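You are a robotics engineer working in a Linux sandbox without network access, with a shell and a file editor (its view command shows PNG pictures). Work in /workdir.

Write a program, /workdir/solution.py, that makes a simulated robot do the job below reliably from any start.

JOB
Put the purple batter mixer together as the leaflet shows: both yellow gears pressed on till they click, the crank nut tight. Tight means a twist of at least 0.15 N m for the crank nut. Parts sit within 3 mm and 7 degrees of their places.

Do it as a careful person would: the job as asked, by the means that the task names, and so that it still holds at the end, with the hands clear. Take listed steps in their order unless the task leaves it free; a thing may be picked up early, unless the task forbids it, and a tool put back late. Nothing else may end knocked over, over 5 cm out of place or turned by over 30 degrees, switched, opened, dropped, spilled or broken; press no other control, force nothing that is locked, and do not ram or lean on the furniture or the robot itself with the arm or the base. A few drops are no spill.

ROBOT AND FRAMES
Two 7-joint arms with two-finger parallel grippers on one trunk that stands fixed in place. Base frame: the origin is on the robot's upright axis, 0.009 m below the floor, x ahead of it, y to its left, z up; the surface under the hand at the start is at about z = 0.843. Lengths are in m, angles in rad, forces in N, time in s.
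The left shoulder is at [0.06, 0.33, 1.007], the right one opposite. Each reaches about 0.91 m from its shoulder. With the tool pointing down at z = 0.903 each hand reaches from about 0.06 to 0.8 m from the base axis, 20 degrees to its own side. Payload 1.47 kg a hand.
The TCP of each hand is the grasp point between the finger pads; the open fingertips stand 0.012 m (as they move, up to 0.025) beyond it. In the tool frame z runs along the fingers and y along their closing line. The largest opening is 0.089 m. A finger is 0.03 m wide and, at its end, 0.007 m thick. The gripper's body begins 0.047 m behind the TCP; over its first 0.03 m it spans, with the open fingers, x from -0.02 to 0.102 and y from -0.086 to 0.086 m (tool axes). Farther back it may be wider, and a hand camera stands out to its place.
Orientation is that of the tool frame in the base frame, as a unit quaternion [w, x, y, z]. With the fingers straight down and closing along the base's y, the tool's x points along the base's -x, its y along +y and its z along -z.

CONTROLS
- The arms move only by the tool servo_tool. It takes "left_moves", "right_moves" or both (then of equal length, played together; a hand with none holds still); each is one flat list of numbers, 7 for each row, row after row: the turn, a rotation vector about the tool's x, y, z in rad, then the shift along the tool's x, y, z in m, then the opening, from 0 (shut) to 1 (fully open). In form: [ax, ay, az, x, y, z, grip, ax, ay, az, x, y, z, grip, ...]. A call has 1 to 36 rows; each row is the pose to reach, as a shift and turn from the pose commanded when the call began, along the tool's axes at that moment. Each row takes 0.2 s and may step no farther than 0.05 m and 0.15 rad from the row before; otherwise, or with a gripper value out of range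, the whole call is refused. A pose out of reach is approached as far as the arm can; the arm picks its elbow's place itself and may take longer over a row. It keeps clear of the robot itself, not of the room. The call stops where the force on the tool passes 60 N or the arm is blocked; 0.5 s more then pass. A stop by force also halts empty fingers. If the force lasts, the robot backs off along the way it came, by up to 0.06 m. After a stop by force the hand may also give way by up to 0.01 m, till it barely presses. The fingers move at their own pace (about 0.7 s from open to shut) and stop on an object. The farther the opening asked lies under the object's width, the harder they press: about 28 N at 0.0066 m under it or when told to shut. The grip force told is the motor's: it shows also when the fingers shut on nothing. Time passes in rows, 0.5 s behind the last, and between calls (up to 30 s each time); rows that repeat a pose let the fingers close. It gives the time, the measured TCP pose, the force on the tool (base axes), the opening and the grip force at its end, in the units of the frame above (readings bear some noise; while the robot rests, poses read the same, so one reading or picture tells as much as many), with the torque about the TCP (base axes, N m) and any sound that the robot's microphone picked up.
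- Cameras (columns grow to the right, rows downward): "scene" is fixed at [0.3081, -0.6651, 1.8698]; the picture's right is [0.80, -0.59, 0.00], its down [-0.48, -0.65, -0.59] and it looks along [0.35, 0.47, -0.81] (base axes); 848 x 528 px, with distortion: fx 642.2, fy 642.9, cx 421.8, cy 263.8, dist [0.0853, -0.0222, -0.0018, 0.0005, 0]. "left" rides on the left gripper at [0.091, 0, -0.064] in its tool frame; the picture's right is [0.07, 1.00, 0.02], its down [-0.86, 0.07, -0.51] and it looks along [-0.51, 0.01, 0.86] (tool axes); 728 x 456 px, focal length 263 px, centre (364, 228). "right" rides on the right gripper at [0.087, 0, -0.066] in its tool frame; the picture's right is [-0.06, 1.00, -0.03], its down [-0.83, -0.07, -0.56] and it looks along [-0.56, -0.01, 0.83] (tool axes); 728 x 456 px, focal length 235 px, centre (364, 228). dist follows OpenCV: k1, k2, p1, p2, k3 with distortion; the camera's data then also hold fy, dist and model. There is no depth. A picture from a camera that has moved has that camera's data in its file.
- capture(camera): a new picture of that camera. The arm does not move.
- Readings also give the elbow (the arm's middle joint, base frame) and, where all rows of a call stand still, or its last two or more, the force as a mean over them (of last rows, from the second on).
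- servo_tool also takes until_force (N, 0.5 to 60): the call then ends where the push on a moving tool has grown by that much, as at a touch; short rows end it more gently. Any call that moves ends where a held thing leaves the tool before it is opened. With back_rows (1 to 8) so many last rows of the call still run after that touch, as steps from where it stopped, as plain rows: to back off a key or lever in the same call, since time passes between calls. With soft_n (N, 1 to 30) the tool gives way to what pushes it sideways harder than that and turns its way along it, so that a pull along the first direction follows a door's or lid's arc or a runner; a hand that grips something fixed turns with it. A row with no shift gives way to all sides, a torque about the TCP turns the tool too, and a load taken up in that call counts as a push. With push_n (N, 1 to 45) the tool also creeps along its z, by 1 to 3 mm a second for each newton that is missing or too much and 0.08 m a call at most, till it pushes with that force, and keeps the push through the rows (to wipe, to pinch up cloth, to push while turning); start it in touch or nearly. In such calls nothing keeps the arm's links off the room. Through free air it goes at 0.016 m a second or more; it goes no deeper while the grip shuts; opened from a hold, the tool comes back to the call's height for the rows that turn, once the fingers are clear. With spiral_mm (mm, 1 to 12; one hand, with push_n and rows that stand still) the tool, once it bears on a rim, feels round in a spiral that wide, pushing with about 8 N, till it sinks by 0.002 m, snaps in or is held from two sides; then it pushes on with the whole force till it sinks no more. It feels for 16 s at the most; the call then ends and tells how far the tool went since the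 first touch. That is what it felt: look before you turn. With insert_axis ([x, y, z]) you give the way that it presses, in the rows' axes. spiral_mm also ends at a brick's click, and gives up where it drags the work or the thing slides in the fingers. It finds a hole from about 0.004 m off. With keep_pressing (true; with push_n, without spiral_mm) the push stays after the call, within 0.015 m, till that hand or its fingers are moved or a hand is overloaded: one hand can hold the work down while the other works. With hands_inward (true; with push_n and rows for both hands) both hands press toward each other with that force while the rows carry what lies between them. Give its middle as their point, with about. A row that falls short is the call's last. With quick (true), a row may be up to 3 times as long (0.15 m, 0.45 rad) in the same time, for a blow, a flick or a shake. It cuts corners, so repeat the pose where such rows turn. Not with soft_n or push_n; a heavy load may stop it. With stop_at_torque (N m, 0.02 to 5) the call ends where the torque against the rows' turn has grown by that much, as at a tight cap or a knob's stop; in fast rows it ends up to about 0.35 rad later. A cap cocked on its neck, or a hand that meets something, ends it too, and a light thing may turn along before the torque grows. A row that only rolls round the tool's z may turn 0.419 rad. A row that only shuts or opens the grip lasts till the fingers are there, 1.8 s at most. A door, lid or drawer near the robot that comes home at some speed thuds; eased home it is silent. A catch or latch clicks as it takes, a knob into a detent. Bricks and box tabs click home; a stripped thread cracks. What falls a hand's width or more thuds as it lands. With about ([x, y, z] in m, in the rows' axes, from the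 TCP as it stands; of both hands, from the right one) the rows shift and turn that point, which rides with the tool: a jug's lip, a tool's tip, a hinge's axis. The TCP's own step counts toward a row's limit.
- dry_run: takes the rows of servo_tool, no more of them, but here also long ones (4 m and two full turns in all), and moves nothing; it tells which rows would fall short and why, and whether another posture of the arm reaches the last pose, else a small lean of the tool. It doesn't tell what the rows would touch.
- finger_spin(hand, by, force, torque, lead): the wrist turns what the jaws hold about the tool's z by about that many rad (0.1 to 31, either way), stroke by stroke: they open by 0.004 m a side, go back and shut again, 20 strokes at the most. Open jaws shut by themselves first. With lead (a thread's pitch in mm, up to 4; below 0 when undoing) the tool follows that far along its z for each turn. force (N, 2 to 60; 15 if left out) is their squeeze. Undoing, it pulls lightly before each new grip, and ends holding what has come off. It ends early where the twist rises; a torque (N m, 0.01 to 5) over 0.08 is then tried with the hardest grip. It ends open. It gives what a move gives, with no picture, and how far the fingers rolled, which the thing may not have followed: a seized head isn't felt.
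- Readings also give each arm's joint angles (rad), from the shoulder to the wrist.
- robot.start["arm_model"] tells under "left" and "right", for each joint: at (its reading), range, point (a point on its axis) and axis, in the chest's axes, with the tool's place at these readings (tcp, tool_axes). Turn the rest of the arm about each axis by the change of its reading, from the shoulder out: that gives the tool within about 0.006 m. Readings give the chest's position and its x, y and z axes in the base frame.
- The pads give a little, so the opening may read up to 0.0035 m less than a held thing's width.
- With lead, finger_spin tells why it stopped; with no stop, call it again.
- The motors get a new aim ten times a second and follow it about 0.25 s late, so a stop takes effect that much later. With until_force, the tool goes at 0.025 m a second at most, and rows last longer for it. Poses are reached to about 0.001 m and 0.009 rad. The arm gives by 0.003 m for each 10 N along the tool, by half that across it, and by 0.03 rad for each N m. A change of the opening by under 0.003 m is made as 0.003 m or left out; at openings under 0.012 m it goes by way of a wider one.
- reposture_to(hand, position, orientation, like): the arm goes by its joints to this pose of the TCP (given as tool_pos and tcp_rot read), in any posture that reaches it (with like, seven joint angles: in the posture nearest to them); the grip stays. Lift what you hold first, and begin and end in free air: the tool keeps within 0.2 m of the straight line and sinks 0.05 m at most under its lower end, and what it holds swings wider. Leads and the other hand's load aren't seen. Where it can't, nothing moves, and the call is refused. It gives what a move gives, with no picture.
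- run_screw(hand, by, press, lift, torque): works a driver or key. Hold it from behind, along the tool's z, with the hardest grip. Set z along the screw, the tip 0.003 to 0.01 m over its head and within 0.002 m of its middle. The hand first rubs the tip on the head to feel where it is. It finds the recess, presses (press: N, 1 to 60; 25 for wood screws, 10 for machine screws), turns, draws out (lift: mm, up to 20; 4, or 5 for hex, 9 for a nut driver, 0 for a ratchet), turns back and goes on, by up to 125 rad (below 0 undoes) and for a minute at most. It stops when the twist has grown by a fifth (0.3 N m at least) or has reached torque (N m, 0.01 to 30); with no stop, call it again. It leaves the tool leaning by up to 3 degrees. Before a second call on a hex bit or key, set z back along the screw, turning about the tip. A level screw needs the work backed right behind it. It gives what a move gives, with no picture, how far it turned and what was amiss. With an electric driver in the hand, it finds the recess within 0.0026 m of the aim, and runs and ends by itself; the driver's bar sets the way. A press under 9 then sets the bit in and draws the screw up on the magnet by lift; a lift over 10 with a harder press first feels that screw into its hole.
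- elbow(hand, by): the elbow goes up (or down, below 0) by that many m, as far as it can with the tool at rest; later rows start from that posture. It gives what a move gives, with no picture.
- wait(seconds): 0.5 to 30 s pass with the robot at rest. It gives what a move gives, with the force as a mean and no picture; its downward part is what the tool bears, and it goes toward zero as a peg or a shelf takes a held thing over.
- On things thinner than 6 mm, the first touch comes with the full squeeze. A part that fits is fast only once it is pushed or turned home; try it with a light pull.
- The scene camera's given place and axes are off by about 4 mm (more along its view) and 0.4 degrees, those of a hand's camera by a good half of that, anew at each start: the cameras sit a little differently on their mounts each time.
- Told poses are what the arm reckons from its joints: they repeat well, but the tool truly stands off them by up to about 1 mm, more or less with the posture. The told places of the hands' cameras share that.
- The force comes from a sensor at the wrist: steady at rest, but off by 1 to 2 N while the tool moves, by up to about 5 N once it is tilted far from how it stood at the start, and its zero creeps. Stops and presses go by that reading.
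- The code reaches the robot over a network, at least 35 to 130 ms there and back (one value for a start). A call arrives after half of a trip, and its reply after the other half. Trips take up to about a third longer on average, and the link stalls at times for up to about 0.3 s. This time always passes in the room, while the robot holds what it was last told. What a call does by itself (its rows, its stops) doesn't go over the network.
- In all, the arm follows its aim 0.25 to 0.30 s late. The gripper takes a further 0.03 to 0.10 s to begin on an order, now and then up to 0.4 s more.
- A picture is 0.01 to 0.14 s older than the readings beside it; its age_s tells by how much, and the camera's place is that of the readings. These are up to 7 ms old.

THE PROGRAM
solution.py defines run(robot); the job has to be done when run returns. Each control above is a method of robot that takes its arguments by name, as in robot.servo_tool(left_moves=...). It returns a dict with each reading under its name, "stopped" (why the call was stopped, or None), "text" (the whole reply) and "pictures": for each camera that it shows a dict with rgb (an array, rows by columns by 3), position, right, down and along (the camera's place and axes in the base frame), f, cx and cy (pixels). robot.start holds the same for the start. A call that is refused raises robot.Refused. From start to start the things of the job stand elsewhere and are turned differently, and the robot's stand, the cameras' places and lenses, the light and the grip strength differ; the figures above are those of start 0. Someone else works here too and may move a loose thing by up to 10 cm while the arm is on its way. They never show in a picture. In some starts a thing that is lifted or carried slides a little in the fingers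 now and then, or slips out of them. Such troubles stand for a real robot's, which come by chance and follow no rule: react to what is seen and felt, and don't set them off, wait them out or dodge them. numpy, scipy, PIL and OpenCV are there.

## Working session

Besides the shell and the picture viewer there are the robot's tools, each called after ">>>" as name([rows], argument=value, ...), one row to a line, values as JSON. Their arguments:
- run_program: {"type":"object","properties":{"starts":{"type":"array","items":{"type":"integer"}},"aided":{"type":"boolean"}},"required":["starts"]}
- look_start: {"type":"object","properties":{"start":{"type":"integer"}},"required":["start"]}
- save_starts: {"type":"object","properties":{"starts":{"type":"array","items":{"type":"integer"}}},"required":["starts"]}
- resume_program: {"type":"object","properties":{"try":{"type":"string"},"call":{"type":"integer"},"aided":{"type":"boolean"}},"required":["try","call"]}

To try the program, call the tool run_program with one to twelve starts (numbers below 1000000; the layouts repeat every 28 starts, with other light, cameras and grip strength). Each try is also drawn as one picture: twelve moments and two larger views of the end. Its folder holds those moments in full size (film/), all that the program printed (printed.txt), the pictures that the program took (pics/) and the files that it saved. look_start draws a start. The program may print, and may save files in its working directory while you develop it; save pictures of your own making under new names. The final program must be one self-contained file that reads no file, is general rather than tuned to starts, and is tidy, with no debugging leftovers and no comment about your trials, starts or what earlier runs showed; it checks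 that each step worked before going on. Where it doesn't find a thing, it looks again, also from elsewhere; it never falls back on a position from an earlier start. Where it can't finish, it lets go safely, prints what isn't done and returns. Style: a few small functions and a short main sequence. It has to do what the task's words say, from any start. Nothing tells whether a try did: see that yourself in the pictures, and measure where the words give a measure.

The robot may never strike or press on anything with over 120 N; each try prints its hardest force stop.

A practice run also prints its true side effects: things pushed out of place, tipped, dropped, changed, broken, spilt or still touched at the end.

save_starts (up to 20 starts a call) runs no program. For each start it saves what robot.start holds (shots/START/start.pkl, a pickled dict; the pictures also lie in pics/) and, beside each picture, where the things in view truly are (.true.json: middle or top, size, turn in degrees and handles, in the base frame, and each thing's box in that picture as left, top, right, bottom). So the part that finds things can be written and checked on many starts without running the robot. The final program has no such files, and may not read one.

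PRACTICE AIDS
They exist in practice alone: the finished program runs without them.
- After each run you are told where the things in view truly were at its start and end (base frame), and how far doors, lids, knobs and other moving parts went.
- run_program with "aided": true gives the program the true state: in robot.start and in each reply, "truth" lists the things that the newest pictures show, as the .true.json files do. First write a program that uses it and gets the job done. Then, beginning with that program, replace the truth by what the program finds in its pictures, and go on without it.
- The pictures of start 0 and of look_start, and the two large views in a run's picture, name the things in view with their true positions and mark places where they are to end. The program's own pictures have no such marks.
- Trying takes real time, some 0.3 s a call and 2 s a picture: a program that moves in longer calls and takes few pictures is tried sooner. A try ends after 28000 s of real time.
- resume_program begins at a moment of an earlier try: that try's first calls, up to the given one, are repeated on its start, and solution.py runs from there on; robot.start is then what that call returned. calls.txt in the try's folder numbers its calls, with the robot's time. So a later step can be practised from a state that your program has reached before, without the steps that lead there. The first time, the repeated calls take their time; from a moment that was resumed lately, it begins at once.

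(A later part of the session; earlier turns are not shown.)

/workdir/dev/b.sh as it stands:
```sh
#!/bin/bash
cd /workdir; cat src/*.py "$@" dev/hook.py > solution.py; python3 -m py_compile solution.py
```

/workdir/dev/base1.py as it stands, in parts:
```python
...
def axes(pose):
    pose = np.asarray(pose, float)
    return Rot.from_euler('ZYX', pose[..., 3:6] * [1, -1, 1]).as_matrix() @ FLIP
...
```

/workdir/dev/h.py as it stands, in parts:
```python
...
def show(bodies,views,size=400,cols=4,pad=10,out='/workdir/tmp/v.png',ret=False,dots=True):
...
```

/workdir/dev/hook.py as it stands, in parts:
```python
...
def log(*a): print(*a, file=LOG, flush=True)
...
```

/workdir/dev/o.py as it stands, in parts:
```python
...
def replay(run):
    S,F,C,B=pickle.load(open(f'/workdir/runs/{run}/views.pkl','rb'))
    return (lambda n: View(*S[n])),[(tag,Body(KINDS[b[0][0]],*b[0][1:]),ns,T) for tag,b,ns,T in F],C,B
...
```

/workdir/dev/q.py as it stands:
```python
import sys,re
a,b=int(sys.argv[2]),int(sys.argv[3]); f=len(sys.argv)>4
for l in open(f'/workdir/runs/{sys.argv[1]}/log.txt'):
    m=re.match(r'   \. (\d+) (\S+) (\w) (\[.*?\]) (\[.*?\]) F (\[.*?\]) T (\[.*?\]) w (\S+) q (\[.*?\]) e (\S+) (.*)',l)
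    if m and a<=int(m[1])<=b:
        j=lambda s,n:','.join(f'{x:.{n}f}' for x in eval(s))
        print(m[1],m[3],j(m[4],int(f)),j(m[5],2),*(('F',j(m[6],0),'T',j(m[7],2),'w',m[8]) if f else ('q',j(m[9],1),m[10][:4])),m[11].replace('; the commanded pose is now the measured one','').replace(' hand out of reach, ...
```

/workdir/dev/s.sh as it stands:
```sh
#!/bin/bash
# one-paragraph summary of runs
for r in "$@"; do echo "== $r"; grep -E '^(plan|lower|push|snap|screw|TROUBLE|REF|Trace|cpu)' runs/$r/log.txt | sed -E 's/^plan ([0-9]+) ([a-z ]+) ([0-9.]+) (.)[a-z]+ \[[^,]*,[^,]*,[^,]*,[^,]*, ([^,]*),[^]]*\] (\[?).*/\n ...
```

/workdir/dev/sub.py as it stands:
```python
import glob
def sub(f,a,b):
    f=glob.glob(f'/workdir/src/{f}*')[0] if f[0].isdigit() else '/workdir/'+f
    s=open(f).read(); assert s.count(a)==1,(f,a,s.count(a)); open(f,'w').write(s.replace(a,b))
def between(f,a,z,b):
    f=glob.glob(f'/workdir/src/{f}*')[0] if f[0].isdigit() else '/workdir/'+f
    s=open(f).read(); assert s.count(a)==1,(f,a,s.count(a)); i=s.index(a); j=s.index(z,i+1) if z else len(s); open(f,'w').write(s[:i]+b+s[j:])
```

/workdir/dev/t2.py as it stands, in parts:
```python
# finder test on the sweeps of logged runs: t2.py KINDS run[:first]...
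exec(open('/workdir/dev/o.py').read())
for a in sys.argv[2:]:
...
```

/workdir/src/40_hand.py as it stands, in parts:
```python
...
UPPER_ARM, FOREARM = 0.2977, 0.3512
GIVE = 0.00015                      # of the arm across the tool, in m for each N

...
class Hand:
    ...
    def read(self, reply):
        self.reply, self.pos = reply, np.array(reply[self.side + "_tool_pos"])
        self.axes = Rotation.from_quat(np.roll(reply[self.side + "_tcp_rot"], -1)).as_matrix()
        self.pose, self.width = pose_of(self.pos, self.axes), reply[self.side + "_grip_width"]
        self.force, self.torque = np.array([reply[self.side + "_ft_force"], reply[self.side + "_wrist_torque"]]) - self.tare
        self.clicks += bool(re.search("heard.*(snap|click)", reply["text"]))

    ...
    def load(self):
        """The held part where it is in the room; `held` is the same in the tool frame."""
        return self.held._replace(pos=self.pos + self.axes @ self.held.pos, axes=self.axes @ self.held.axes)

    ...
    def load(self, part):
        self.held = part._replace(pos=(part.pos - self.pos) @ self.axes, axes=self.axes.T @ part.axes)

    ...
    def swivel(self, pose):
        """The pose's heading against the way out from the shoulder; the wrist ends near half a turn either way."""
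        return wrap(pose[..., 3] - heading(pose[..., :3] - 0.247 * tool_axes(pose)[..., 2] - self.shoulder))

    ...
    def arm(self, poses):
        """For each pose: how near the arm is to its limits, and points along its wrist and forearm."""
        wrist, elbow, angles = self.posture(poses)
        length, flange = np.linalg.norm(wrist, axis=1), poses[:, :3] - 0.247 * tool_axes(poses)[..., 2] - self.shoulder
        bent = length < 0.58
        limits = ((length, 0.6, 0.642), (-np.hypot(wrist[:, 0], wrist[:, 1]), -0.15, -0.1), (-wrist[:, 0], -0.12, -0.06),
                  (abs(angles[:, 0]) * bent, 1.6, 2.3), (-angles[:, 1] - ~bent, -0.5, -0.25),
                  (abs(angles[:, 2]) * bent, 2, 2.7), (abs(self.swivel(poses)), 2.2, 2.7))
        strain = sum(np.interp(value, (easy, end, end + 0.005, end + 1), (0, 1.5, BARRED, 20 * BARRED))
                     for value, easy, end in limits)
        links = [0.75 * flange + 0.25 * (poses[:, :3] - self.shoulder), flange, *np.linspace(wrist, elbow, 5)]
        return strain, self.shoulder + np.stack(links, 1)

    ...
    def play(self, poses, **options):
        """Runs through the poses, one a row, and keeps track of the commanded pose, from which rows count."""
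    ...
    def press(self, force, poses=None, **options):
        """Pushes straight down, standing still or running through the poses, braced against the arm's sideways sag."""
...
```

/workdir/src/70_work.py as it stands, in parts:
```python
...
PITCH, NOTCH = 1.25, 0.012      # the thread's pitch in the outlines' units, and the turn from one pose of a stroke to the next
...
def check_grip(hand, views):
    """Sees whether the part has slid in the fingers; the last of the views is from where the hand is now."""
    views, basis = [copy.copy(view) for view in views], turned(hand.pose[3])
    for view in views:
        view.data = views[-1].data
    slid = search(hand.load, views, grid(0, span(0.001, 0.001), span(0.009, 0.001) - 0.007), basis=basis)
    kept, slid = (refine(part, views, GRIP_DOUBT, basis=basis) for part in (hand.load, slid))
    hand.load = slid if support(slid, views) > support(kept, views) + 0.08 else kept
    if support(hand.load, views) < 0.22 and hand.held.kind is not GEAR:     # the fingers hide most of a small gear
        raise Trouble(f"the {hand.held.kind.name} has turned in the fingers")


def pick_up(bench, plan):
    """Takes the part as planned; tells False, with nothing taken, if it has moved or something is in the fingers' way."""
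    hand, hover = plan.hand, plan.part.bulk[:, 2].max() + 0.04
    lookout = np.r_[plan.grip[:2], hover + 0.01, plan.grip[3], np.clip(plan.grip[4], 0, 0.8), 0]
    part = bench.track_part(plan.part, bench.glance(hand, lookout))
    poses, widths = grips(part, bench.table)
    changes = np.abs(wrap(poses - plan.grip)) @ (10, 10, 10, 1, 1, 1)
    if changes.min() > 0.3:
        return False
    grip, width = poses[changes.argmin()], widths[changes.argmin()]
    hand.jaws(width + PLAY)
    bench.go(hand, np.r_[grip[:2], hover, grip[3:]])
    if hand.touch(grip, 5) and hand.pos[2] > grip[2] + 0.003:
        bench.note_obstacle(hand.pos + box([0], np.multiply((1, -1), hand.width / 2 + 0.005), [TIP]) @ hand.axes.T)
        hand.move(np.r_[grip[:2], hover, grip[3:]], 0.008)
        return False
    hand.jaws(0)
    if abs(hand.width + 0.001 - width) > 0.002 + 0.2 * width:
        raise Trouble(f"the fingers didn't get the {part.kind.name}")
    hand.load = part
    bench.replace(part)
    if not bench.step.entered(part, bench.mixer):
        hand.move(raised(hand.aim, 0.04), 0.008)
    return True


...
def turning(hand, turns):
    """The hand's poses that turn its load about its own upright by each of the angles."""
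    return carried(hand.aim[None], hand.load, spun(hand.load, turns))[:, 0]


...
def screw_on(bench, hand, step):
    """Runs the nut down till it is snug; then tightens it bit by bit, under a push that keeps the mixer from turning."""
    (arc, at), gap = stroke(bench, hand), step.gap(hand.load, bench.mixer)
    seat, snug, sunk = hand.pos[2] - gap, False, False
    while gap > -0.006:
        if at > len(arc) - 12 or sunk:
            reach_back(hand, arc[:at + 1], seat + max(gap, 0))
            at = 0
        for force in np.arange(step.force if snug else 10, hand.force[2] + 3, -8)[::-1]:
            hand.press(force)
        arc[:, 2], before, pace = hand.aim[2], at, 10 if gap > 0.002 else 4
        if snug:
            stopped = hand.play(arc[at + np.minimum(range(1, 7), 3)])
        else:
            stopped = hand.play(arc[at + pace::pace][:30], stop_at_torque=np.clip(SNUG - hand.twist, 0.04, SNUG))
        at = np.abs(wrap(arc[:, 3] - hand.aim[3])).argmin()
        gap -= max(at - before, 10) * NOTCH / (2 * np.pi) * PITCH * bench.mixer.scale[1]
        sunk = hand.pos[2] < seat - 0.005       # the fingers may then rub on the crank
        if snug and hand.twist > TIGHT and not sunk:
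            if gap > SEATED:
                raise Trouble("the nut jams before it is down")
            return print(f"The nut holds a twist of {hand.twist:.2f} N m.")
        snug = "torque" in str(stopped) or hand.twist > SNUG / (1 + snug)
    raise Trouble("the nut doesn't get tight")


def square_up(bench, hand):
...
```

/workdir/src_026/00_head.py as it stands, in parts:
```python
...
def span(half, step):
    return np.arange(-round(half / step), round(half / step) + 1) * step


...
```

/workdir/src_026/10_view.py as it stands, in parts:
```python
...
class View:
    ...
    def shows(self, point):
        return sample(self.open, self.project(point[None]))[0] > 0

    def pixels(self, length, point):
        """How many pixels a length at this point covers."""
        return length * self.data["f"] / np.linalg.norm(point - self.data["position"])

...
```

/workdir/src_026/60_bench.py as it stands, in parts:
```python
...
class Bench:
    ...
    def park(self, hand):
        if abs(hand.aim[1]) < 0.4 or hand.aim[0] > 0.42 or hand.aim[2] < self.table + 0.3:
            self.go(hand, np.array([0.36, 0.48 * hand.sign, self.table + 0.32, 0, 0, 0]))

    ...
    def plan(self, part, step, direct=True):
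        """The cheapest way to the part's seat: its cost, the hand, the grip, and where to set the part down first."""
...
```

```bash
cd /workdir && cat > tmp/ed.py <<'E'
from sub import *
sub('70','''        arc[:, 2], before, pace = hand.aim[2], at, 10 if gap > 0.002 else 4
        if snug:
            stopped = hand.play(arc[at + np.minimum(range(1, 7), 3)])
''','''        arc[:, 2], before, pace = hand.aim[2], at, 10 if gap > 0.002 else 4
        if snug:
            arc[:, :2] += GIVE * hand.force[:2]
            stopped = hand.play(arc[[at + 1] + [at + 2] * 4], stop_at_torque=1)
''')
sub('70','''            return print(f"The nut holds a twist of {hand.twist:.2f} N m.")
''','''            print(f"The nut holds a twist of {hand.twist:.2f} N m.")
            hand.play(turning(hand, [2 * NOTCH]), stop_at_torque=1)
            hand.press(1)
            return
''')
sub('70','span(0.009, 0.001) - 0.007)','span(0.009, 0.001) - 0.011)')
sub('70','if changes.min() > 0.3:','if changes.min() > 0.3 or part.axes[:, 2] @ plan.part.axes[:, 2] < 0.9:')
sub('40','''        bent = length < 0.58
''','''        other_arm = np.linspace(self.shoulder[:2], np.multiply(PARK, (1, self.sign)), 5) * (1, -1) - self.shoulder[:2]
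        bent, apart = length < 0.58, np.linalg.norm(flange[:, None, :2] - other_arm, axis=2).min(1)
''')
sub('40','(abs(self.swivel(poses)), 2.2, 2.7))','(abs(self.swivel(poses)), 2.2, 2.7), (-apart, -0.26, -0.18))')
sub('40','''GIVE = 0.00015 ''','''PARK = (0.36, 0.48)                 # where the left hand waits; the right one waits opposite
GIVE = 0.00015 ''')
sub('60','np.array([0.36, 0.48 * hand.sign, self.table + 0.32, 0, 0, 0])','np.array([PARK[0], PARK[1] * hand.sign, self.table + 0.32, 0, 0, 0])')
E
PYTHONPATH=dev python3 tmp/ed.py; bash dev/b.sh
```

```text
(no output)
```

>>> run_program(starts=[25,24,6,1,14,2], aided=true)

```text
start 25: the program ran to its end; ended at 1748 s after 905 calls; force stops 0; side effects: none; picture: runs/028_start25/film.png
truly, at the start (base frame, m): mixer bowl middle [0.451, -0.112, 0.744], turned 3.0 degrees; wire beater middle [0.579, 0.096, 0.724], turned 70.0 degrees; wire beater middle [0.438, 0.121, 0.716], turned -94.0 degrees; mixer lid middle [0.525, -0.393, 0.732], turned -103.0 degrees; drive gear middle [0.461, 0.302, 0.719], turned -26.0 degrees; mixer crank middle [0.707, -0.3, 0.717], turned 44.0 degrees; small gear middle [0.544, 0.227, 0.709], turned -50.0 degrees; small gear middle [0.744, -0.118, 0.709], turned -112.0 degrees; crank nut middle [0.78, 0.134, 0.708], turned -92.0 degrees; tumbler middle [0.662, 0.292, 0.748], turned 159.0 degrees; tumbler middle [0.478, 0.5, 0.748], turned -18.0 degrees; beater holder middle [0.648, 0.099, 0.714], turned -149.0 degrees
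truly, at the end (base frame, m): mixer bowl middle [0.453, -0.114, 0.744], turned 2.0 degrees; mixer lid middle [0.452, -0.114, 0.813], turned -177.0 degrees; drive gear middle [0.452, -0.114, 0.813], turned 180.0 degrees; small gear middle [0.412, -0.115, 0.805], turned 112.0 degrees; crank nut middle [0.452, -0.114, 0.84], turned -43.0 degrees
Looking again, since the fingers didn't get the beater.
Looking again, since the beater isn't where it was.
Looking again, since the beater isn't where it was.
Looking again, since the fingers didn't get the crank.
The nut holds a twist of 0.38 N m.
The mixer is put together.

start 24: the program ran to its end; ended at 69 s after 84 calls; force stops 0; side effects: none; picture: runs/028_start24/film.png
truly, at the start (base frame, m): mixer bowl middle [0.595, -0.208, 0.729], turned -105.0 degrees; wire beater middle [0.489, -0.028, 0.701], turned 169.0 degrees; wire beater middle [0.52, 0.027, 0.701], turned 172.0 degrees; mixer lid middle [0.452, -0.417, 0.718], turned -79.0 degrees; drive gear middle [0.611, 0.134, 0.705], turned 57.0 degrees; mixer crank middle [0.607, -0.368, 0.704], turned -33.0 degrees; small gear middle [0.586, -0.438, 0.697], turned 5.0 degrees; small gear middle [0.384, 0.046, 0.697], turned 11.0 degrees; crank nut middle [0.727, -0.045, 0.695], turned -60.0 degrees; pepper mill middle [0.264, -0.549, 0.802], turned -76.0 degrees; beater holder middle [0.607, 0.02, 0.701], turned -93.0 degrees; stoneware beaker middle [0.71, -0.569, 0.735], turned -36.0 degrees
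truly, at the end (base frame, m): mixer bowl middle [0.595, -0.208, 0.729], turned -105.0 degrees; wire beater middle [0.489, -0.028, 0.701], turned 169.0 degrees; wire beater middle [0.52, 0.027, 0.701], turned 172.0 degrees; mixer lid middle [0.452, -0.417, 0.718], turned -79.0 degrees; drive gear middle [0.611, 0.134, 0.705], turned 57.0 degrees; mixer crank middle [0.607, -0.368, 0.704], turned -33.0 degrees; small gear middle [0.586, -0.438, 0.697], turned 5.0 degrees; small gear middle [0.384, 0.046, 0.697], turned 11.0 degrees; crank nut middle [0.727, -0.045, 0.695], turned -60.0 degrees; pepper mill middle [0.264, -0.549, 0.802], turned -76.0 degrees
Looking again, since row 1 steps farther than a row can; nothing moved.
Looking again, since the right hand didn't get to its pose.
Looking again, since the right hand didn't get to its pose.
Looking again, since the right hand didn't get to its pose.
Looking again, since the right hand didn't get to its pose.
Looking again, since the right hand didn't get to its pose.
Looking again, since the right hand didn't get to its pose.
Looking again, since the right hand didn't get to its pose.
Looking again, since the right hand didn't get to its pose.
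Looking again, since the right hand didn't get to its pose.
Not fitted: beater, beater, lid, small gear, small gear, drive gear, crank, crank nut

start 6: the program ran to its end; ended at 1415 s after 781 calls; force stops 0; side effects: none; picture: runs/028_start6/film.png
truly, at the start (base frame, m): mixer bowl middle [0.633, -0.132, 0.793], turned 73.0 degrees; wire beater middle [0.54, 0.086, 0.757], turned -114.0 degrees; wire beater middle [0.615, -0.031, 0.757], turned 143.0 degrees; mixer lid middle [0.432, -0.284, 0.78], turned -100.0 degrees; drive gear middle [0.743, 0.161, 0.765], turned 29.0 degrees; mixer crank middle [0.674, -0.289, 0.763], turned 121.0 degrees; small gear middle [0.573, -0.281, 0.754], turned -38.0 degrees; small gear middle [0.667, 0.179, 0.754], turned 9.0 degrees; crank nut middle [0.774, -0.114, 0.752], turned -79.0 degrees; beater holder middle [0.612, 0.092, 0.76], turned -79.0 degrees; stoneware beaker middle [0.573, -0.422, 0.79], turned 169.0 degrees; coffee crock middle [0.775, 0.348, 0.823], turned -153.0 degrees
truly, at the end (base frame, m): mixer bowl middle [0.633, -0.132, 0.793], turned 73.0 degrees; wire beater middle [0.52, -0.016, 0.757], turned 25.0 degrees; wire beater middle [0.615, -0.031, 0.757], turned 143.0 degrees; mixer lid middle [0.432, -0.284, 0.78], turned -100.0 degrees; mixer crank middle [0.674, -0.289, 0.763], turned 121.0 degrees; small gear middle [0.667, 0.179, 0.754], turned 9.0 degrees; stoneware beaker middle [0.573, -0.422, 0.79], turned 169.0 degrees; sealed dip tub middle [0.485, 0.742, 0.726], turned -85.0 degrees
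Looking again, since the fingers didn't get the beater.
Looking again, since the fingers didn't get the beater.
Looking again, since the fingers didn't get the beater.
Looking again, since the fingers didn't get the beater.
Looking again, since the fingers didn't get the beater.
Looking again, since the fingers didn't get the beater.
Looking again, since the fingers didn't get the beater.
Looking again, since the fingers didn't get the beater.
Looking again, since the fingers didn't get the beater.
Looking again, since the fingers didn't get the beater.
Not fitted: beater, beater, lid, small gear, small gear, drive gear, crank, crank nut

start 1: the program ran to its end; ended at 1162 s after 567 calls; force stops 0; side effects: none; picture: runs/028_start1/film.png
truly, at the start (base frame, m): mixer bowl middle [0.524, -0.106, 0.828], turned -8.0 degrees; wire beater middle [0.787, 0.191, 0.839], turned 111.0 degrees; wire beater middle [0.627, 0.261, 0.839], turned 69.0 degrees; mixer lid middle [0.578, -0.32, 0.815], turned 94.0 degrees; drive gear middle [0.534, 0.161, 0.801], turned -79.0 degrees; mixer crank middle [0.746, -0.276, 0.799], turned 50.0 degrees; small gear middle [0.659, -0.083, 0.791], turned -65.0 degrees; small gear middle [0.514, 0.031, 0.791], turned 77.0 degrees; crank nut middle [0.924, -0.292, 0.789], turned -36.0 degrees; beater holder middle [0.656, 0.109, 0.796], turned -90.0 degrees
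truly, at the end (base frame, m): mixer bowl middle [0.525, -0.106, 0.828], turned -8.0 degrees; wire beater middle [0.561, -0.111, 0.844], turned 153.0 degrees; mixer lid middle [0.526, -0.105, 0.902], turned 173.0 degrees; drive gear middle [0.526, -0.106, 0.903], turned -7.0 degrees; mixer crank middle [0.498, -0.102, 0.923], turned 173.0 degrees; small gear middle [0.561, -0.11, 0.893], turned -49.0 degrees; small gear middle [0.49, -0.101, 0.893], turned -8.0 degrees; crank nut middle [0.526, -0.105, 0.931], turned 56.0 degrees; pepper mill middle [0.654, 0.468, 0.907], turned -36.0 degrees; sugar shaker middle [0.698, -0.53, 0.846], turned -108.0 degrees
The nut holds a twist of 0.24 N m.
The mixer is put together.

start 14: the program ran to its end; ended at 1040 s after 526 calls; force stops 0; side effects: bm beater0 was dropped, not set down; picture: runs/028_start14/film.png
truly, at the start (base frame, m): mixer bowl middle [0.493, -0.02, 0.74], turned -144.0 degrees; wire beater middle [0.585, 0.364, 0.711], turned 110.0 degrees; wire beater middle [0.495, 0.262, 0.711], turned 32.0 degrees; mixer lid middle [0.621, -0.163, 0.729], turned -98.0 degrees; drive gear middle [0.835, -0.335, 0.716], turned -103.0 degrees; mixer crank middle [0.692, 0.155, 0.714], turned -98.0 degrees; small gear middle [0.612, -0.051, 0.707], turned -128.0 degrees; small gear middle [0.597, -0.355, 0.707], turned -22.0 degrees; crank nut middle [0.674, 0.054, 0.705], turned -43.0 degrees; beater holder middle [0.637, 0.215, 0.711], turned -120.0 degrees
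truly, at the end (base frame, m): mixer bowl middle [0.493, -0.02, 0.74], turned -144.0 degrees; wire beater middle [0.533, 0.01, 0.751], turned -10.0 degrees; wire beater middle [0.515, 0.0, 0.753], turned 96.0 degrees; mixer lid middle [0.621, -0.163, 0.729], turned -98.0 degrees; drive gear middle [0.835, -0.335, 0.716], turned -103.0 degrees; mixer crank middle [0.692, 0.155, 0.714], turned -98.0 degrees; small gear middle [0.612, -0.051, 0.707], turned -128.0 degrees; small gear middle [0.597, -0.355, 0.707], turned -22.0 degrees; crank nut middle [0.674, 0.054, 0.705], turned -43.0 degrees; preserving jar middle [0.605, -0.566, 0.775], turned -51.0 degrees
Looking again, since the part slipped out of the fingers.
Looking again, since the fingers didn't get the beater.
Looking again, since the right hand didn't get to its pose.
Looking again, since the right hand didn't get to its pose.
Looking again, since the right hand didn't get to its pose.
Looking again, since the right hand didn't get to its pose.
Looking again, since the right hand didn't get to its pose.
Looking again, since the right hand didn't get to its pose.
Looking again, since the fingers didn't get the beater.
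Looking again, since no hand can get at the beater.
Not fitted: beater, lid, small gear, small gear, drive gear, crank, crank nut

start 2: the program ran to its end; ended at 1903 s after 1017 calls; force stops 0; side effects: none; picture: runs/028_start2/film.png
truly, at the start (base frame, m): 
truly, at the end (base frame, m): mixer bowl middle [0.708, -0.088, 0.686], turned -26.0 degrees; mixer lid middle [0.706, -0.088, 0.749], turned -32.0 degrees; drive gear middle [0.706, -0.087, 0.75], turned 58.0 degrees; mixer crank middle [0.73, -0.102, 0.767], turned -32.0 degrees; small gear middle [0.678, -0.07, 0.742], turned 2.0 degrees; small gear middle [0.735, -0.105, 0.742], turned -173.0 degrees; crank nut middle [0.706, -0.088, 0.774], turned -149.0 degrees
Looking again, since the part slipped out of the fingers.
Looking again, since the part slipped out of the fingers.
Looking again, since the part slipped out of the fingers.
Looking again, since the part slipped out of the fingers.
The nut holds a twist of 0.25 N m.
The mixer is put together.
```

```bash
cd /workdir; cat > dev/tr.sh <<'E'
#!/bin/bash
# tr.sh RUN [first] [count] [before]: the calls before troubles
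grep -v '^stock\|^mixer' runs/$1/log.txt | awk -v a=${2:-1} -v n=${3:-2} -v b=${4:-2} '/^(plan|part)/{p[$1]=$0} {L[NR]=$0} /^(TROUBLE|REFUSED)/{k++; if(k>=a&&k<a+n){print p["plan"]; print p["part"]; for(i=NR-b;i<=NR;i++) print L[i]}}' | sed -E 's/ T \[[^]]*\]//; s/^   \. //; s/^part \[[^]]*\]//; s/; the commanded pose is now the measured one//; s/hand out of reach, approached as far as the arm can//; s/, /,/g' | cut -c1-250
E
bash dev/tr.sh 028_start24 1 2 3; bash dev/tr.sh 028_start6 1 3 2; bash dev/s.sh 028_start6 | cut -c1-700
```

```text
6 5.4 l [439.5,279.7,1039.2] [3.142,-0.0,0.002] F [-0.1,-0.4,0.0] w 88.8 q [0.3,-0.3,-0.2,2.2,-0.1,1.3,-3.0] e 1.3009 
7 6.4 r [441.1,-367.8,1039.7] [3.142,-0.002,0.0] F [-0.1,0.0,-0.2] w 88.8 q [1.3,-0.8,-1.0,2.1,-0.7,1.6,-2.6] e 1.227 
8 8.8 r [441.8,-352.5,1039.2] [-2.046,-0.001,-0.002] F [-0.2,-0.1,0.2] w 88.8 q [2.4,-1.9,-0.4,2.0,-1.4,2.7,-3.1] e 0.9668 ["right : row 9 (row 9: the arm would meet the robot's body; short by 0.002 m and 0.157 rad)"]
REFUSED servo_tool row 1 steps farther than a row can; nothing moved


22 24.7 r [439.9,-279.8,1080.2] [-1.849,0.055,-0.004] F [-0.1,0.1,0.4] w 88.8 q [2.6,-1.7,-0.5,1.8,-1.3,2.7,-3.1] e 1.0181 ["right : row 3 (row 3: the arm would meet the robot's body; short by 0.0 m and 0.14 rad)"]
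23 25.8 r [439.6,-280.2,1079.9] [-1.849,0.059,-0.002] F [-0.2,-0.1,0.0] w 88.8 q [2.6,-1.7,-0.5,1.8,-1.3,2.7,-3.1] e 1.0181 
26 27.4 r [439.6,-280.2,1079.9] [-1.849,0.059,-0.002] F [-0.2,0.0,0.1] w 88.8 q [2.6,-1.7,-0.5,1.8,-1.3,2.7,-3.1] e 1.0181 ["right : row 1 (row 1: the arm would meet the robot's body; short by 0.015 m and 0.14 rad)"]
TROUBLE 26 the right hand didn't get to its pose
plan 141 beater 2.5 right [0.48,0.05,0.77,-1.05,1.0,0.0] 
 beater at [498.0,17.0,757.0] yaw -161 tilt 100 ERR [0.5,-0.9,-0.0] true yaw 30.0 tilt 100 moved [0.2,0.4,-0.3] 0.60
157 296.4 r [480.3,50.4,773.4] [-1.061,0.997,0.003] F [0.2,0.3,0.0] w 28.9 q [1.3,1.0,-0.3,1.3,-0.6,1.4,2.3] e 1.1139 
158 297.8 r [480.2,50.6,773.6] [-1.062,1.0,0.002] F [0.0,0.8,1.2] w 5.1 q [1.3,1.0,-0.3,1.3,-0.6,1.4,2.3] e 1.1139 
TROUBLE 158 the fingers didn't get the beater
plan 211 beater 2.6 right [0.48,0.05,0.77,-1.06,1.0,0.0] 
 beater at [500.0,15.0,757.0] yaw -162 tilt 100 ERR [0.2,-0.3,-0.0] true yaw 29.0 tilt 100 moved [-0.0,0.3,0.5] 0.55
229 432.5 r [482.3,48.2,773.3] [-1.091,0.999,0.007] F [0.0,0.2,-0.3] w 28.9 q [0.9,1.0,0.2,1.2,-0.9,1.6,2.5] e 1.113 
230 433.9 r [482.2,48.3,774.5] [-1.091,0.999,0.007] F [0.4,0.3,0.5] w 5.1 q [0.9,1.0,0.2,1.2,-0.9,1.6,2.5] e 1.1129 
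TROUBLE 230 the fingers didn't get the beater
plan 278 beater 2.5 right [0.48,0.04,0.77,-1.06,1.0,0.0] 
 beater at [503.0,12.0,757.0] yaw -162 tilt 100 ERR [0.5,-0.1,-0.0] true yaw 29.0 tilt 100 moved [0.0,0.9,-0.1] 0.54
294 553.3 r [484.8,45.2,773.3] [-1.087,0.998,0.001] F [0.1,0.0,-0.4] w 28.9 q [1.0,1.0,0.0,1.2,-0.8,1.6,2.4] e 1.116 
295 554.8 r [484.8,45.3,773.6] [-1.085,1.002,-0.0] F [0.2,0.9,0.8] w 5.1 q [1.0,1.0,0.0,1.2,-0.8,1.6,2.4] e 1.1152 
TROUBLE 295 the fingers didn't get the beater
== 028_start6
 114 beater c9.0 r 0.0> | 141 beater c2.5 r 1.0 TROUBLE 158 the fingers didn't get the beater | 211 beater c2.6 r 1.0 TROUBLE 230 the fingers didn't get the beater | 278 beater c2.5 r 1.0 TROUBLE 295 the fingers didn't get the beater | 346 beater c2.4 r 1.0 TROUBLE 366 the fingers didn't get the beater | 416 beater c1.6 r 1.0 TROUBLE 435 the fingers didn't get the beater | 481 beater c1.8 r 1.0 TROUBLE 499 the fingers didn't get the beater | 553 beater c1.5 r -0.6 TROUBLE 571 the fingers didn't get the beater | 620 beater c1.4 r 1.0 TROUBLE 638 the fingers didn't get the beater | 692 beater c1.5 r 1.0 TROUBLE 709 the fingers didn't get the beater | 757 beater c1.2 r 1.0 TROUBLE 775 the finge
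cal [0.3, -0.5, 0.2] skew 0.0 skew 0.0 skew 0.0 skew 0.0 
```

```bash
cd /workdir && python3 dev/q.py 028_start1 1 16 | cut -c1-150; python3 dev/q.py 028_start24 1 5 | cut -c1-150; python3 - <<'E'
import pickle,numpy as np
for s in range(28):
    S=pickle.load(open(f'/workdir/shots/{s}/start.pkl','rb'))
    print(s,*[np.round(S[h+'_tool_pos'],2).tolist()+[round(S[h+'_joint angles'][6],1)] for h in('left','right')],end=' | ' if s%2==0 else '\n')
print(S['arm_model']['right']['range'])
E
```

```text
1 l 376,110,1135 3.14,-0.00,0.00 q 0.9,-0.3,-0.2,1.9,-0.1,1.6,-2.5 1.30 
3 r 409,-216,1093 3.14,-0.00,0.00 q 1.6,-0.7,-0.8,2.0,-0.5,1.6,-2.3 1.25 
5 l 376,110,1175 3.14,-0.00,0.00 q 0.9,-0.3,-0.2,1.7,-0.1,1.7,-2.5 1.30 
6 l 440,280,1175 3.14,-0.00,0.00 q 0.7,-0.3,-0.5,1.7,-0.1,1.7,-2.9 1.30 
7 r 409,-217,1176 3.14,-0.00,-0.00 q 1.6,-0.6,-0.8,1.7,-0.4,1.8,-2.4 1.27 
8 r 440,-280,1175 3.14,-0.00,-0.00 q 1.6,-0.6,-0.9,1.7,-0.5,1.8,-2.5 1.26 
9 r 440,-280,1174 3.14,-0.00,0.00 q 1.0,-0.3,-0.6,1.7,-0.2,1.7,-2.8 1.29 ['right: row 1']
10 l 440,280,1175 0.00,0.60,-0.01 q -0.0,-0.8,0.1,2.3,0.0,1.0,0.1 1.25 
11 l 440,280,1175 -0.00,0.60,-0.00 q -0.0,-0.8,0.1,2.3,0.0,1.0,0.1 1.25 
13 r 439,-280,1174 0.00,0.60,-0.01 q 0.1,-0.7,0.1,2.3,-0.1,1.0,0.2 1.25 
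14 r 440,-280,1174 0.00,0.60,-0.01 q 0.1,-0.7,0.1,2.3,-0.1,1.0,0.2 1.25 
1 l 450,111,975 3.14,-0.00,0.00 q 0.5,-0.1,0.0,2.1,0.0,1.1,-2.6 1.30 
3 r 441,-368,1000 3.14,-0.00,0.00 q 1.3,-0.9,-1.1,2.2,-0.7,1.5,-2.6 1.22 
5 l 449,111,1040 3.14,-0.00,0.00 q 0.5,-0.1,0.0,2.0,0.0,1.3,-2.6 1.30 
0 [0.37, 0.14, 1.14, -2.5] [0.37, -0.13, 1.11, -2.4] | 1 [0.38, 0.11, 1.13, -2.5] [0.41, -0.22, 1.09, -2.3]
2 [0.47, 0.21, 0.98, -2.6] [0.52, -0.14, 0.97, -2.7] | 3 [0.57, 0.28, 0.92, -2.9] [0.51, -0.18, 0.96, -2.3]
4 [0.51, 0.15, 0.92, -2.7] [0.55, -0.29, 0.91, -2.6] | 5 [0.46, 0.27, 1.03, -2.4] [0.38, -0.09, 1.07, -2.5]
6 [0.46, 0.18, 1.06, -2.6] [0.44, -0.22, 1.06, -2.4] | 7 [0.42, 0.19, 1.06, -2.5] [0.42, -0.19, 1.03, -2.5]
8 [0.41, 0.21, 1.09, -2.4] [0.46, -0.17, 0.98, -2.4] | 9 [0.38, 0.26, 1.1, -2.6] [0.38, -0.07, 1.13, -2.5]
10 [0.43, 0.18, 1.04, -2.5] [0.36, -0.16, 1.14, -2.4] | 11 [0.38, 0.27, 1.1, -2.3] [0.38, -0.07, 1.15, -2.5]
12 [0.35, 0.17, 1.11, -2.4] [0.42, -0.19, 1.07, -2.3] | 13 [0.36, 0.29, 1.11, -2.3] [0.39, -0.06, 1.06, -2.5]
14 [0.43, 0.18, 1.04, -2.6] [0.42, -0.2, 1.06, -2.3] | 15 [0.38, 0.08, 1.12, -2.5] [0.35, -0.17, 1.16, -2.4]
16 [0.4, 0.53, 0.93, 2.5] [0.46, -0.01, 1.03, -2.4] | 17 [0.44, 0.16, 1.04, -2.6] [0.45, -0.27, 1.07, -2.5]
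18 [0.35, 0.61, 0.99, 2.4] [0.44, -0.14, 1.01, -2.6] | 19 [0.43, 0.18, 1.03, -2.6] [0.45, -0.12, 1.04, -2.6]
20 [0.47, 0.25, 1.0, -2.4] [0.44, -0.13, 1.02, -2.6] | 21 [0.34, 0.19, 1.16, -2.5] [0.38, -0.1, 1.14, -2.5]
22 [0.38, 0.26, 1.1, -2.6] [0.45, -0.1, 1.05, -2.6] | 23 [0.37, 0.13, 1.14, -2.5] [0.34, -0.19, 1.16, -2.4]
24 [0.45, 0.11, 0.98, -2.6] [0.44, -0.37, 1.0, -2.6] | 25 [0.46, 0.27, 1.02, -2.4] [0.45, -0.12, 0.99, -2.6]
26 [0.32, 0.23, 1.17, -2.5] [0.38, -0.1, 1.07, -2.5] | 27 [0.44, 0.13, 1.04, -2.6] [0.38, -0.26, 1.07, -2.5]
[[-3.05433, 3.05433], [-2.02458, 2.05949], [-3.05433, 3.05433], [-0.05236, 3.15905], [-3.05433, 3.05433], [-1.65806, 3.10669], [-3.05433, 3.05433]]
```

```bash
cd /workdir && bash dev/tr.sh 028_start14 1 1 9; bash dev/tr.sh 028_start2 1 4 3;  bash dev/s.sh 028_start2 028_start14 | sed 's/TROUBLE [0-9]* the /!/g'
```

```text
plan 145 beater 1.9 right [0.35,0.15,0.73,2.88,1.0,0.0] 
 beater at [318.0,164.0,711.0] yaw 61 tilt 102 ERR [0.8,1.1,-0.2] true yaw 72.0 tilt 101 moved [-2.2,2.2,-0.0] 0.70
161 321.5 r [373.4,152.0,784.0] [2.886,0.799,-0.003] F [0.0,0.6,-0.2] w 28.8 q [0.6,1.0,0.3,1.3,0.4,1.4,-2.3] e 1.1359 
162 322.6 r [350.7,153.5,784.6] [2.822,1.0,0.008] F [-0.3,0.1,-0.2] w 28.8 q [0.5,1.0,0.3,1.3,0.6,1.4,-2.3] e 1.1209 
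163 323.4 r [350.8,153.9,774.4] [2.822,0.998,0.007] F [-0.2,0.5,-0.3] w 28.8 q [0.5,1.0,0.3,1.3,0.6,1.4,-2.3] e 1.115 
164 330.5 r [350.2,153.4,727.0] [2.822,0.998,0.007] F [-0.2,0.1,-0.1] w 28.8 q [0.5,1.1,0.3,1.3,0.5,1.4,-2.4] e 1.087 
165 331.7 r [350.2,153.4,727.2] [2.822,0.998,0.007] F [-0.2,0.2,0.0] w 11.5 q [0.5,1.1,0.3,1.3,0.5,1.4,-2.4] e 1.087 
166 333.6 r [350.0,153.4,767.4] [2.82,0.998,0.011] F [-0.5,-0.2,-0.4] w 11.5 q [0.5,1.0,0.3,1.3,0.5,1.4,-2.3] e 1.112 
167 336.3 r [350.3,153.2,948.2] [2.822,1.0,0.008] F [-0.5,-0.2,-0.2] w 11.5 q [0.4,0.8,0.4,1.3,0.6,1.7,-2.1] e 1.1849 
168 341.5 r [456.5,51.4,948.4] [0.546,0.111,-0.006] F [-0.6,0.5,-0.5] w 11.5 q [0.6,0.2,0.2,1.9,-0.1,1.0,0.3] e 1.2829 
169 346.1 r [545.0,-34.8,948.2] [-1.363,-0.635,-0.002] F [-0.2,0.0,-0.3] w 0.0 q [0.4,0.3,-0.1,1.8,0.8,1.1,1.3] e 1.273 ['heard: thud,thud','stopped in row 20 (right hand): the held thing left the tool']
TROUBLE 169 the part slipped out of the fingers
plan 158 beater 1.4 right [0.5,0.06,0.68,2.38,1.0,0.0] 
 beater at [473.0,78.0,660.0] yaw 35 tilt 103 ERR [-102.5,95.5,0.5] true yaw 9.0 tilt 103 moved [0.5,-0.7,-0.1] 0.64
175 313.8 r [496.0,56.3,676.0] [2.397,0.996,0.002] F [-0.6,-1.0,-3.6] w 12.1 q [0.2,1.2,0.3,1.2,0.6,1.3,-2.4] e 1.0561 
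176 315.6 r [495.8,56.3,716.4] [2.397,0.996,0.002] F [-0.9,-1.0,-4.1] w 12.1 q [0.2,1.1,0.3,1.3,0.6,1.3,-2.3] e 1.086 
177 317.9 r [496.2,56.1,847.7] [2.397,0.996,0.002] F [-1.0,-1.0,-3.6] w 0.0 q [0.2,0.9,0.3,1.4,0.7,1.4,-2.2] e 1.1598 ['heard: thud','stopped in row 6 (right hand): the held thing left the tool']
TROUBLE 177 the part slipped out of the fingers
plan 326 beater 1.8 right [0.46,0.06,0.68,2.53,1.08,0.0] 
 beater at [436.0,78.0,660.0] yaw 41 tilt 103 ERR [0.5,-0.6,0.4] true yaw 53.0 tilt 103 moved [1.1,-0.2,-0.8] 0.68
348 639.6 r [462.1,58.4,675.3] [2.519,1.079,-0.009] F [-0.7,-1.8,-4.1] w 12.1 q [0.5,1.2,-0.1,1.2,0.9,1.5,-2.5] e 1.0501 
349 641.4 r [461.7,58.6,714.8] [2.519,1.079,-0.009] F [-0.6,-1.7,-4.5] w 12.1 q [0.5,1.1,-0.1,1.2,0.9,1.6,-2.5] e 1.0801 
350 643.3 r [458.0,54.4,836.5] [2.518,1.076,-0.007] F [-0.5,-1.7,-3.9] w 0.0 q [0.5,0.9,-0.1,1.4,0.9,1.6,-2.4] e 1.159 ['heard: thud','stopped in row 6 (right hand): the held thing left the tool']
TROUBLE 350 the part slipped out of the fingers
plan 539 small gear 6.3 right [0.59,0.17,0.69,0.0,0.65,0.0] [0.5,0.05,0.7,-1.26,0.65,0.0]
 small gear at [599.0,171.0,656.0] yaw 168 tilt 0 ERR [0.2,0.2,0.8] true yaw 6.0 tilt 0 moved [0.0,0.1,-0.3] 0.86
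560 999.4 r [582.0,159.1,848.0] [-0.002,0.649,0.001] F [0.5,-1.1,0.9] w 14.8 q [1.0,0.7,-0.2,1.5,-0.7,0.6,1.4] e 1.1889 
561 1001.8 r [501.0,47.1,848.3] [-1.253,0.65,-0.005] F [1.1,-0.2,2.6] w 14.8 q [1.1,0.8,-0.3,1.3,-0.3,1.4,2.2] e 1.1711 
562 1003.8 r [501.9,47.2,809.8] [-1.253,0.652,-0.006] F [1.5,-0.1,2.3] w 0.0 q [1.1,0.9,-0.3,1.3,-0.3,1.4,2.2] e 1.1558 ['stopped in row 2 (right hand): the held thing left the tool']
TROUBLE 562 the part slipped out of the fingers
plan 619 small gear 0.6 right [0.48,0.05,0.68,1.18,0.0,0.0] 
 small gear at [483.0,47.0,656.0] yaw -130 tilt 0 ERR [0.7,0.8,0.8] true yaw -5.0 tilt 0 moved [0.3,0.3,-0.5] 0.74
636 1120.8 r [482.8,45.9,720.2] [1.177,0.002,-0.001] F [0.5,-0.8,0.1] w 14.8 q [0.8,0.7,-0.1,1.8,0.1,0.6,-0.5] e 1.2 
637 1123.0 r [482.4,46.0,847.9] [1.177,0.001,0.002] F [0.9,-0.7,-0.2] w 14.8 q [0.8,0.4,-0.1,1.8,0.1,0.9,-0.5] e 1.2481 
638 1124.6 r [561.5,-27.7,847.2] [1.681,0.003,-0.0] F [0.5,-0.9,0.2] w 0.0 q [0.6,0.5,-0.1,1.7,0.0,0.9,-1.2] e 1.2369 ['heard: thud','stopped in row 5 (right hand): the held thing left the tool']
TROUBLE 638 the part slipped out of the fingers
== 028_start2
 131 beater c5.9 r -0.3> | 158 beater c1.4 r 1.0 !part slipped out of the fingers | 239 beater c5.9 l 1.0 lower 0.2 home 0.7 | 301 beater c6.4 l 0.0> | 326 beater c1.8 r 1.08 !part slipped out of the fingers | 402 beater c5.8 r 0.0> | 426 beater c2.1 r 1.0 lower 0.6 home 0.6 | 464 lid c1.5 r 0.0 lower 0.3 home 0.4 | 501 small gear c8.4 r 0.12 lower 0.2 snap_on -1.0 | 539 small gear c6.3 r 0.65> !part slipped out of the fingers | 619 small gear c0.6 r 0.0 !part slipped out of the fingers | 695 small gear c0.6 r 0.0 lower -0.3 snap_on -1.7 | 736 drive gear c2.8 r 0.0 lower 1.3 home 1.5 | 774 crank c15.9 l 0.12> | 807 crank c1.9 r 0.0 lower -0.5 home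 -0.4 | 850 crank nut c3.8 r 0.0 lower 5.7 screw_on -1.0 cpu 140.491491478 
cal [0.6, -0.3, 0.8] skew -0.8 skew -1.5 skew -3.9 skew -6.0 
== 028_start14
 116 beater c6.1 l -0.3> | 145 beater c1.9 r 1.0 !part slipped out of the fingers | 226 beater c6.1 l -0.3> | 252 beater c1.8 r 1.0 !fingers didn't get the beater | 330 beater c1.5 r 1.08 !right hand didn't get to its pose !right hand didn't get to its pose !right hand didn't get to its pose !right hand didn't get to its pose !right hand didn't get to its pose !right hand didn't get to its pose | 405 beater c1.5 r 1.0 !fingers didn't get the beater | 479 beater c1.4 r 1.0 lower -1.3 home -3.1 TROUBLE 520 no hand can get at the beater cpu 179.177784656 
cal [0.4, 0.7, 0.9] skew 0.0 skew 0.0 skew 0.0 skew 0.0 
```

```bash
cd /workdir && grep '^stock beater' runs/028_start14/log.txt | sed -n '3,8p;$p' | cut -c14-; bash dev/tr.sh 028_start14 2 3 2; cat > tmp/a.py <<'E'
exec(open('/workdir/dev/o.py').read())
Vn,F,C,B=replay('028_start14'); f=[f for f in F if f[0]=='mixer'][0]; V=[Vn(n) for n in f[2]]; b=f[1]
near=sorted((v for v in V if v.shows(b.mark)), key=lambda v: -v.pixels(1, b.mark))[:4]; print(f[2][0])
show([b],near,300,dots=False)
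E
python3 tmp/a.py
```

```text
at [496.0, 263.0, 712.0] yaw 38 tilt 97 ERR [0.9, 0.8, 0.7] true yaw 32.0 tilt 101 0.64
at [585.0, 365.0, 714.0] yaw 123 tilt 103 ERR [0.2, 0.8, 2.7] true yaw 110.0 tilt 101 0.60
at [496.0, 263.0, 712.0] yaw -154 tilt 100 ERR [0.8, 0.6, 0.7] true yaw 32.0 tilt 101 0.63
at [592.0, -211.0, 699.0] yaw -67 tilt 82 ERR [58.0, -220.3, -52.4] true yaw -10.0 tilt 25 0.11
at [312.0, 204.0, 711.0] yaw 60 tilt 97 ERR [0.4, 1.8, 0.1] true yaw 67.0 tilt 101 0.63
at [673.0, -209.0, 713.0] yaw -10 tilt 102 ERR [139.0, -218.0, -38.5] true yaw -10.0 tilt 25 0.19
at [659.0, -213.0, 701.0] yaw 112 tilt 94 ERR [125.3, -222.1, -50.2] true yaw -10.0 tilt 25 0.13
plan 252 beater 1.8 right [0.35,0.19,0.73,2.75,1.0,0.0] 
 beater at [317.0,202.0,711.0] yaw 57 tilt 102 ERR [1.7,1.0,-0.2] true yaw 68.0 tilt 101 moved [-2.0,1.7,0.6] 0.66
273 555.1 r [348.3,188.5,726.4] [2.761,0.997,-0.004] F [-0.7,-0.4,-0.3] w 28.8 q [0.9,1.2,-0.3,1.2,1.1,1.6,-2.5] e 1.078 
274 556.3 r [349.1,188.4,728.2] [2.749,0.997,0.01] F [0.5,0.1,2.1] w 5.3 q [0.9,1.2,-0.3,1.1,1.1,1.6,-2.5] e 1.077 
TROUBLE 274 the fingers didn't get the beater
plan 330 beater 1.5 right [0.34,0.19,0.73,2.71,1.08,0.0] 
 beater at [317.0,202.0,711.0] yaw 57 tilt 102 ERR [1.7,1.0,-0.2] true yaw 68.0 tilt 101 moved [-2.0,1.7,0.6] 0.66
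335 679.9 r [374.5,125.2,793.7] [2.704,0.8,-0.001] F [-0.5,0.1,-0.4] w 18.7 q [3.1,-1.2,-2.1,1.6,-0.2,1.1,-1.8] e 1.098 
337 681.1 r [385.1,154.9,792.8] [2.699,0.803,-0.001] F [-0.5,-0.3,-0.9] w 18.7 q [3.1,-1.6,-1.6,1.4,-0.8,1.4,-1.5] e 0.989 ['right : row 2 (row 2: joint 1 at its end (1 is at the shoulder); short by 0.012 m and 0.0 rad)']
TROUBLE 337 the right hand didn't get to its pose
plan 330 beater 1.5 right [0.34,0.19,0.73,2.71,1.08,0.0] 
 beater at [317.0,202.0,711.0] yaw 57 tilt 102 ERR [1.7,1.0,-0.2] true yaw 68.0 tilt 101 moved [-2.0,1.7,0.6] 0.66
339 685.4 r [385.6,155.2,853.5] [2.699,0.803,-0.001] F [-0.5,-0.5,-0.3] w 32.9 q [3.1,-1.5,-1.6,1.4,-0.7,1.4,-1.4] e 1.0159 
340 687.0 r [387.8,154.4,911.9] [2.689,0.794,-0.0] F [-0.3,-0.2,-0.5] w 32.9 q [3.1,-1.4,-1.6,1.4,-0.6,1.5,-1.4] e 1.0498 ['right : row 3 (row 3: joint 1 at its end (1 is at the shoulder); short by 0.012 m and 0.0 rad)']
TROUBLE 340 the right hand didn't get to its pose
31
```

View /workdir/tmp/v.png

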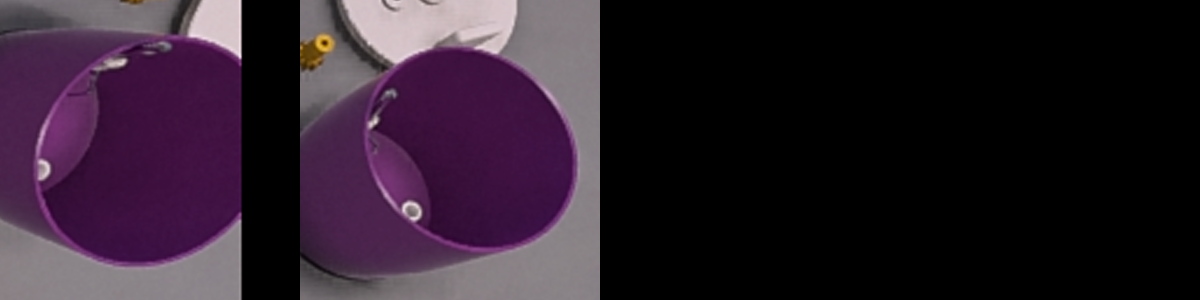

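```bash
cd /workdir
python3 dev/q.py 028_start14 327 337 | cut -c1-110; for r in runs/02[4-8]_start*; do python3 - $r <<'E'
import sys,re
L=[(m[1],eval(m[2])) for m in re.finditer(r'\. \d+ \S+ (\w) .*? q (\[.*?\])',open(sys.argv[1]+'/log.txt').read())]
st={'l':0,'r':0}; n=0; tot=0
for s,q in L:
    f=abs(q[2])>1.6; n+=f and not st[s]; st[s]=f; tot+=f
print(sys.argv[1][5:],n,tot,len(L),end=' | ')
E
done
```

```text
327 r 303,-93,1017 -0.14,0.35,-0.00 q 0.5,-0.7,0.4,2.5,-0.1,1.1,1.0 1.26 
328 r 304,-94,1018 -0.14,0.34,-0.00 q 0.7,-0.6,0.2,2.5,-0.2,1.1,1.1 1.27 ['right: row 1']
329 r 304,-94,1018 -0.14,0.34,-0.00 q 0.7,-0.6,0.2,2.5,-0.2,1.1,1.1 1.27 
331 r 375,125,1018 2.71,0.80,-0.00 q 3.1,-0.8,-2.0,1.4,0.0,1.5,-1.7 1.19 
332 r 375,125,1019 2.71,0.80,-0.01 q 3.1,-0.8,-2.0,1.4,0.0,1.5,-1.7 1.19 ['right: row 1']
333 r 374,125,794 2.70,0.80,-0.00 q 3.1,-1.2,-2.1,1.6,-0.2,1.1,-1.8 1.09 
334 r 374,125,794 2.70,0.80,-0.00 q 3.1,-1.2,-2.1,1.6,-0.2,1.1,-1.8 1.09 ['right: row 1']
335 r 374,125,794 2.70,0.80,-0.00 q 3.1,-1.2,-2.1,1.6,-0.2,1.1,-1.8 1.09 
337 r 385,155,793 2.70,0.80,-0.00 q 3.1,-1.6,-1.6,1.4,-0.8,1.4,-1.5 0.98 ['right: row 2 (row 2: joint 1 at its
024_start12 0 0 558 | 024_start15 0 0 540 | 024_start19 1 365 913 | 024_start21 1 59 522 | 025_start15 0 0 386 | 026_start15 0 0 223 | 027_start12 1 296 885 | 027_start8 3 574 1000 | 028_start1 0 0 490 | 028_start14 1 5 433 | 028_start2 0 0 871 | 028_start24 0 0 62 | 028_start25 0 0 762 | 028_start6 0 0 617 | 
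```

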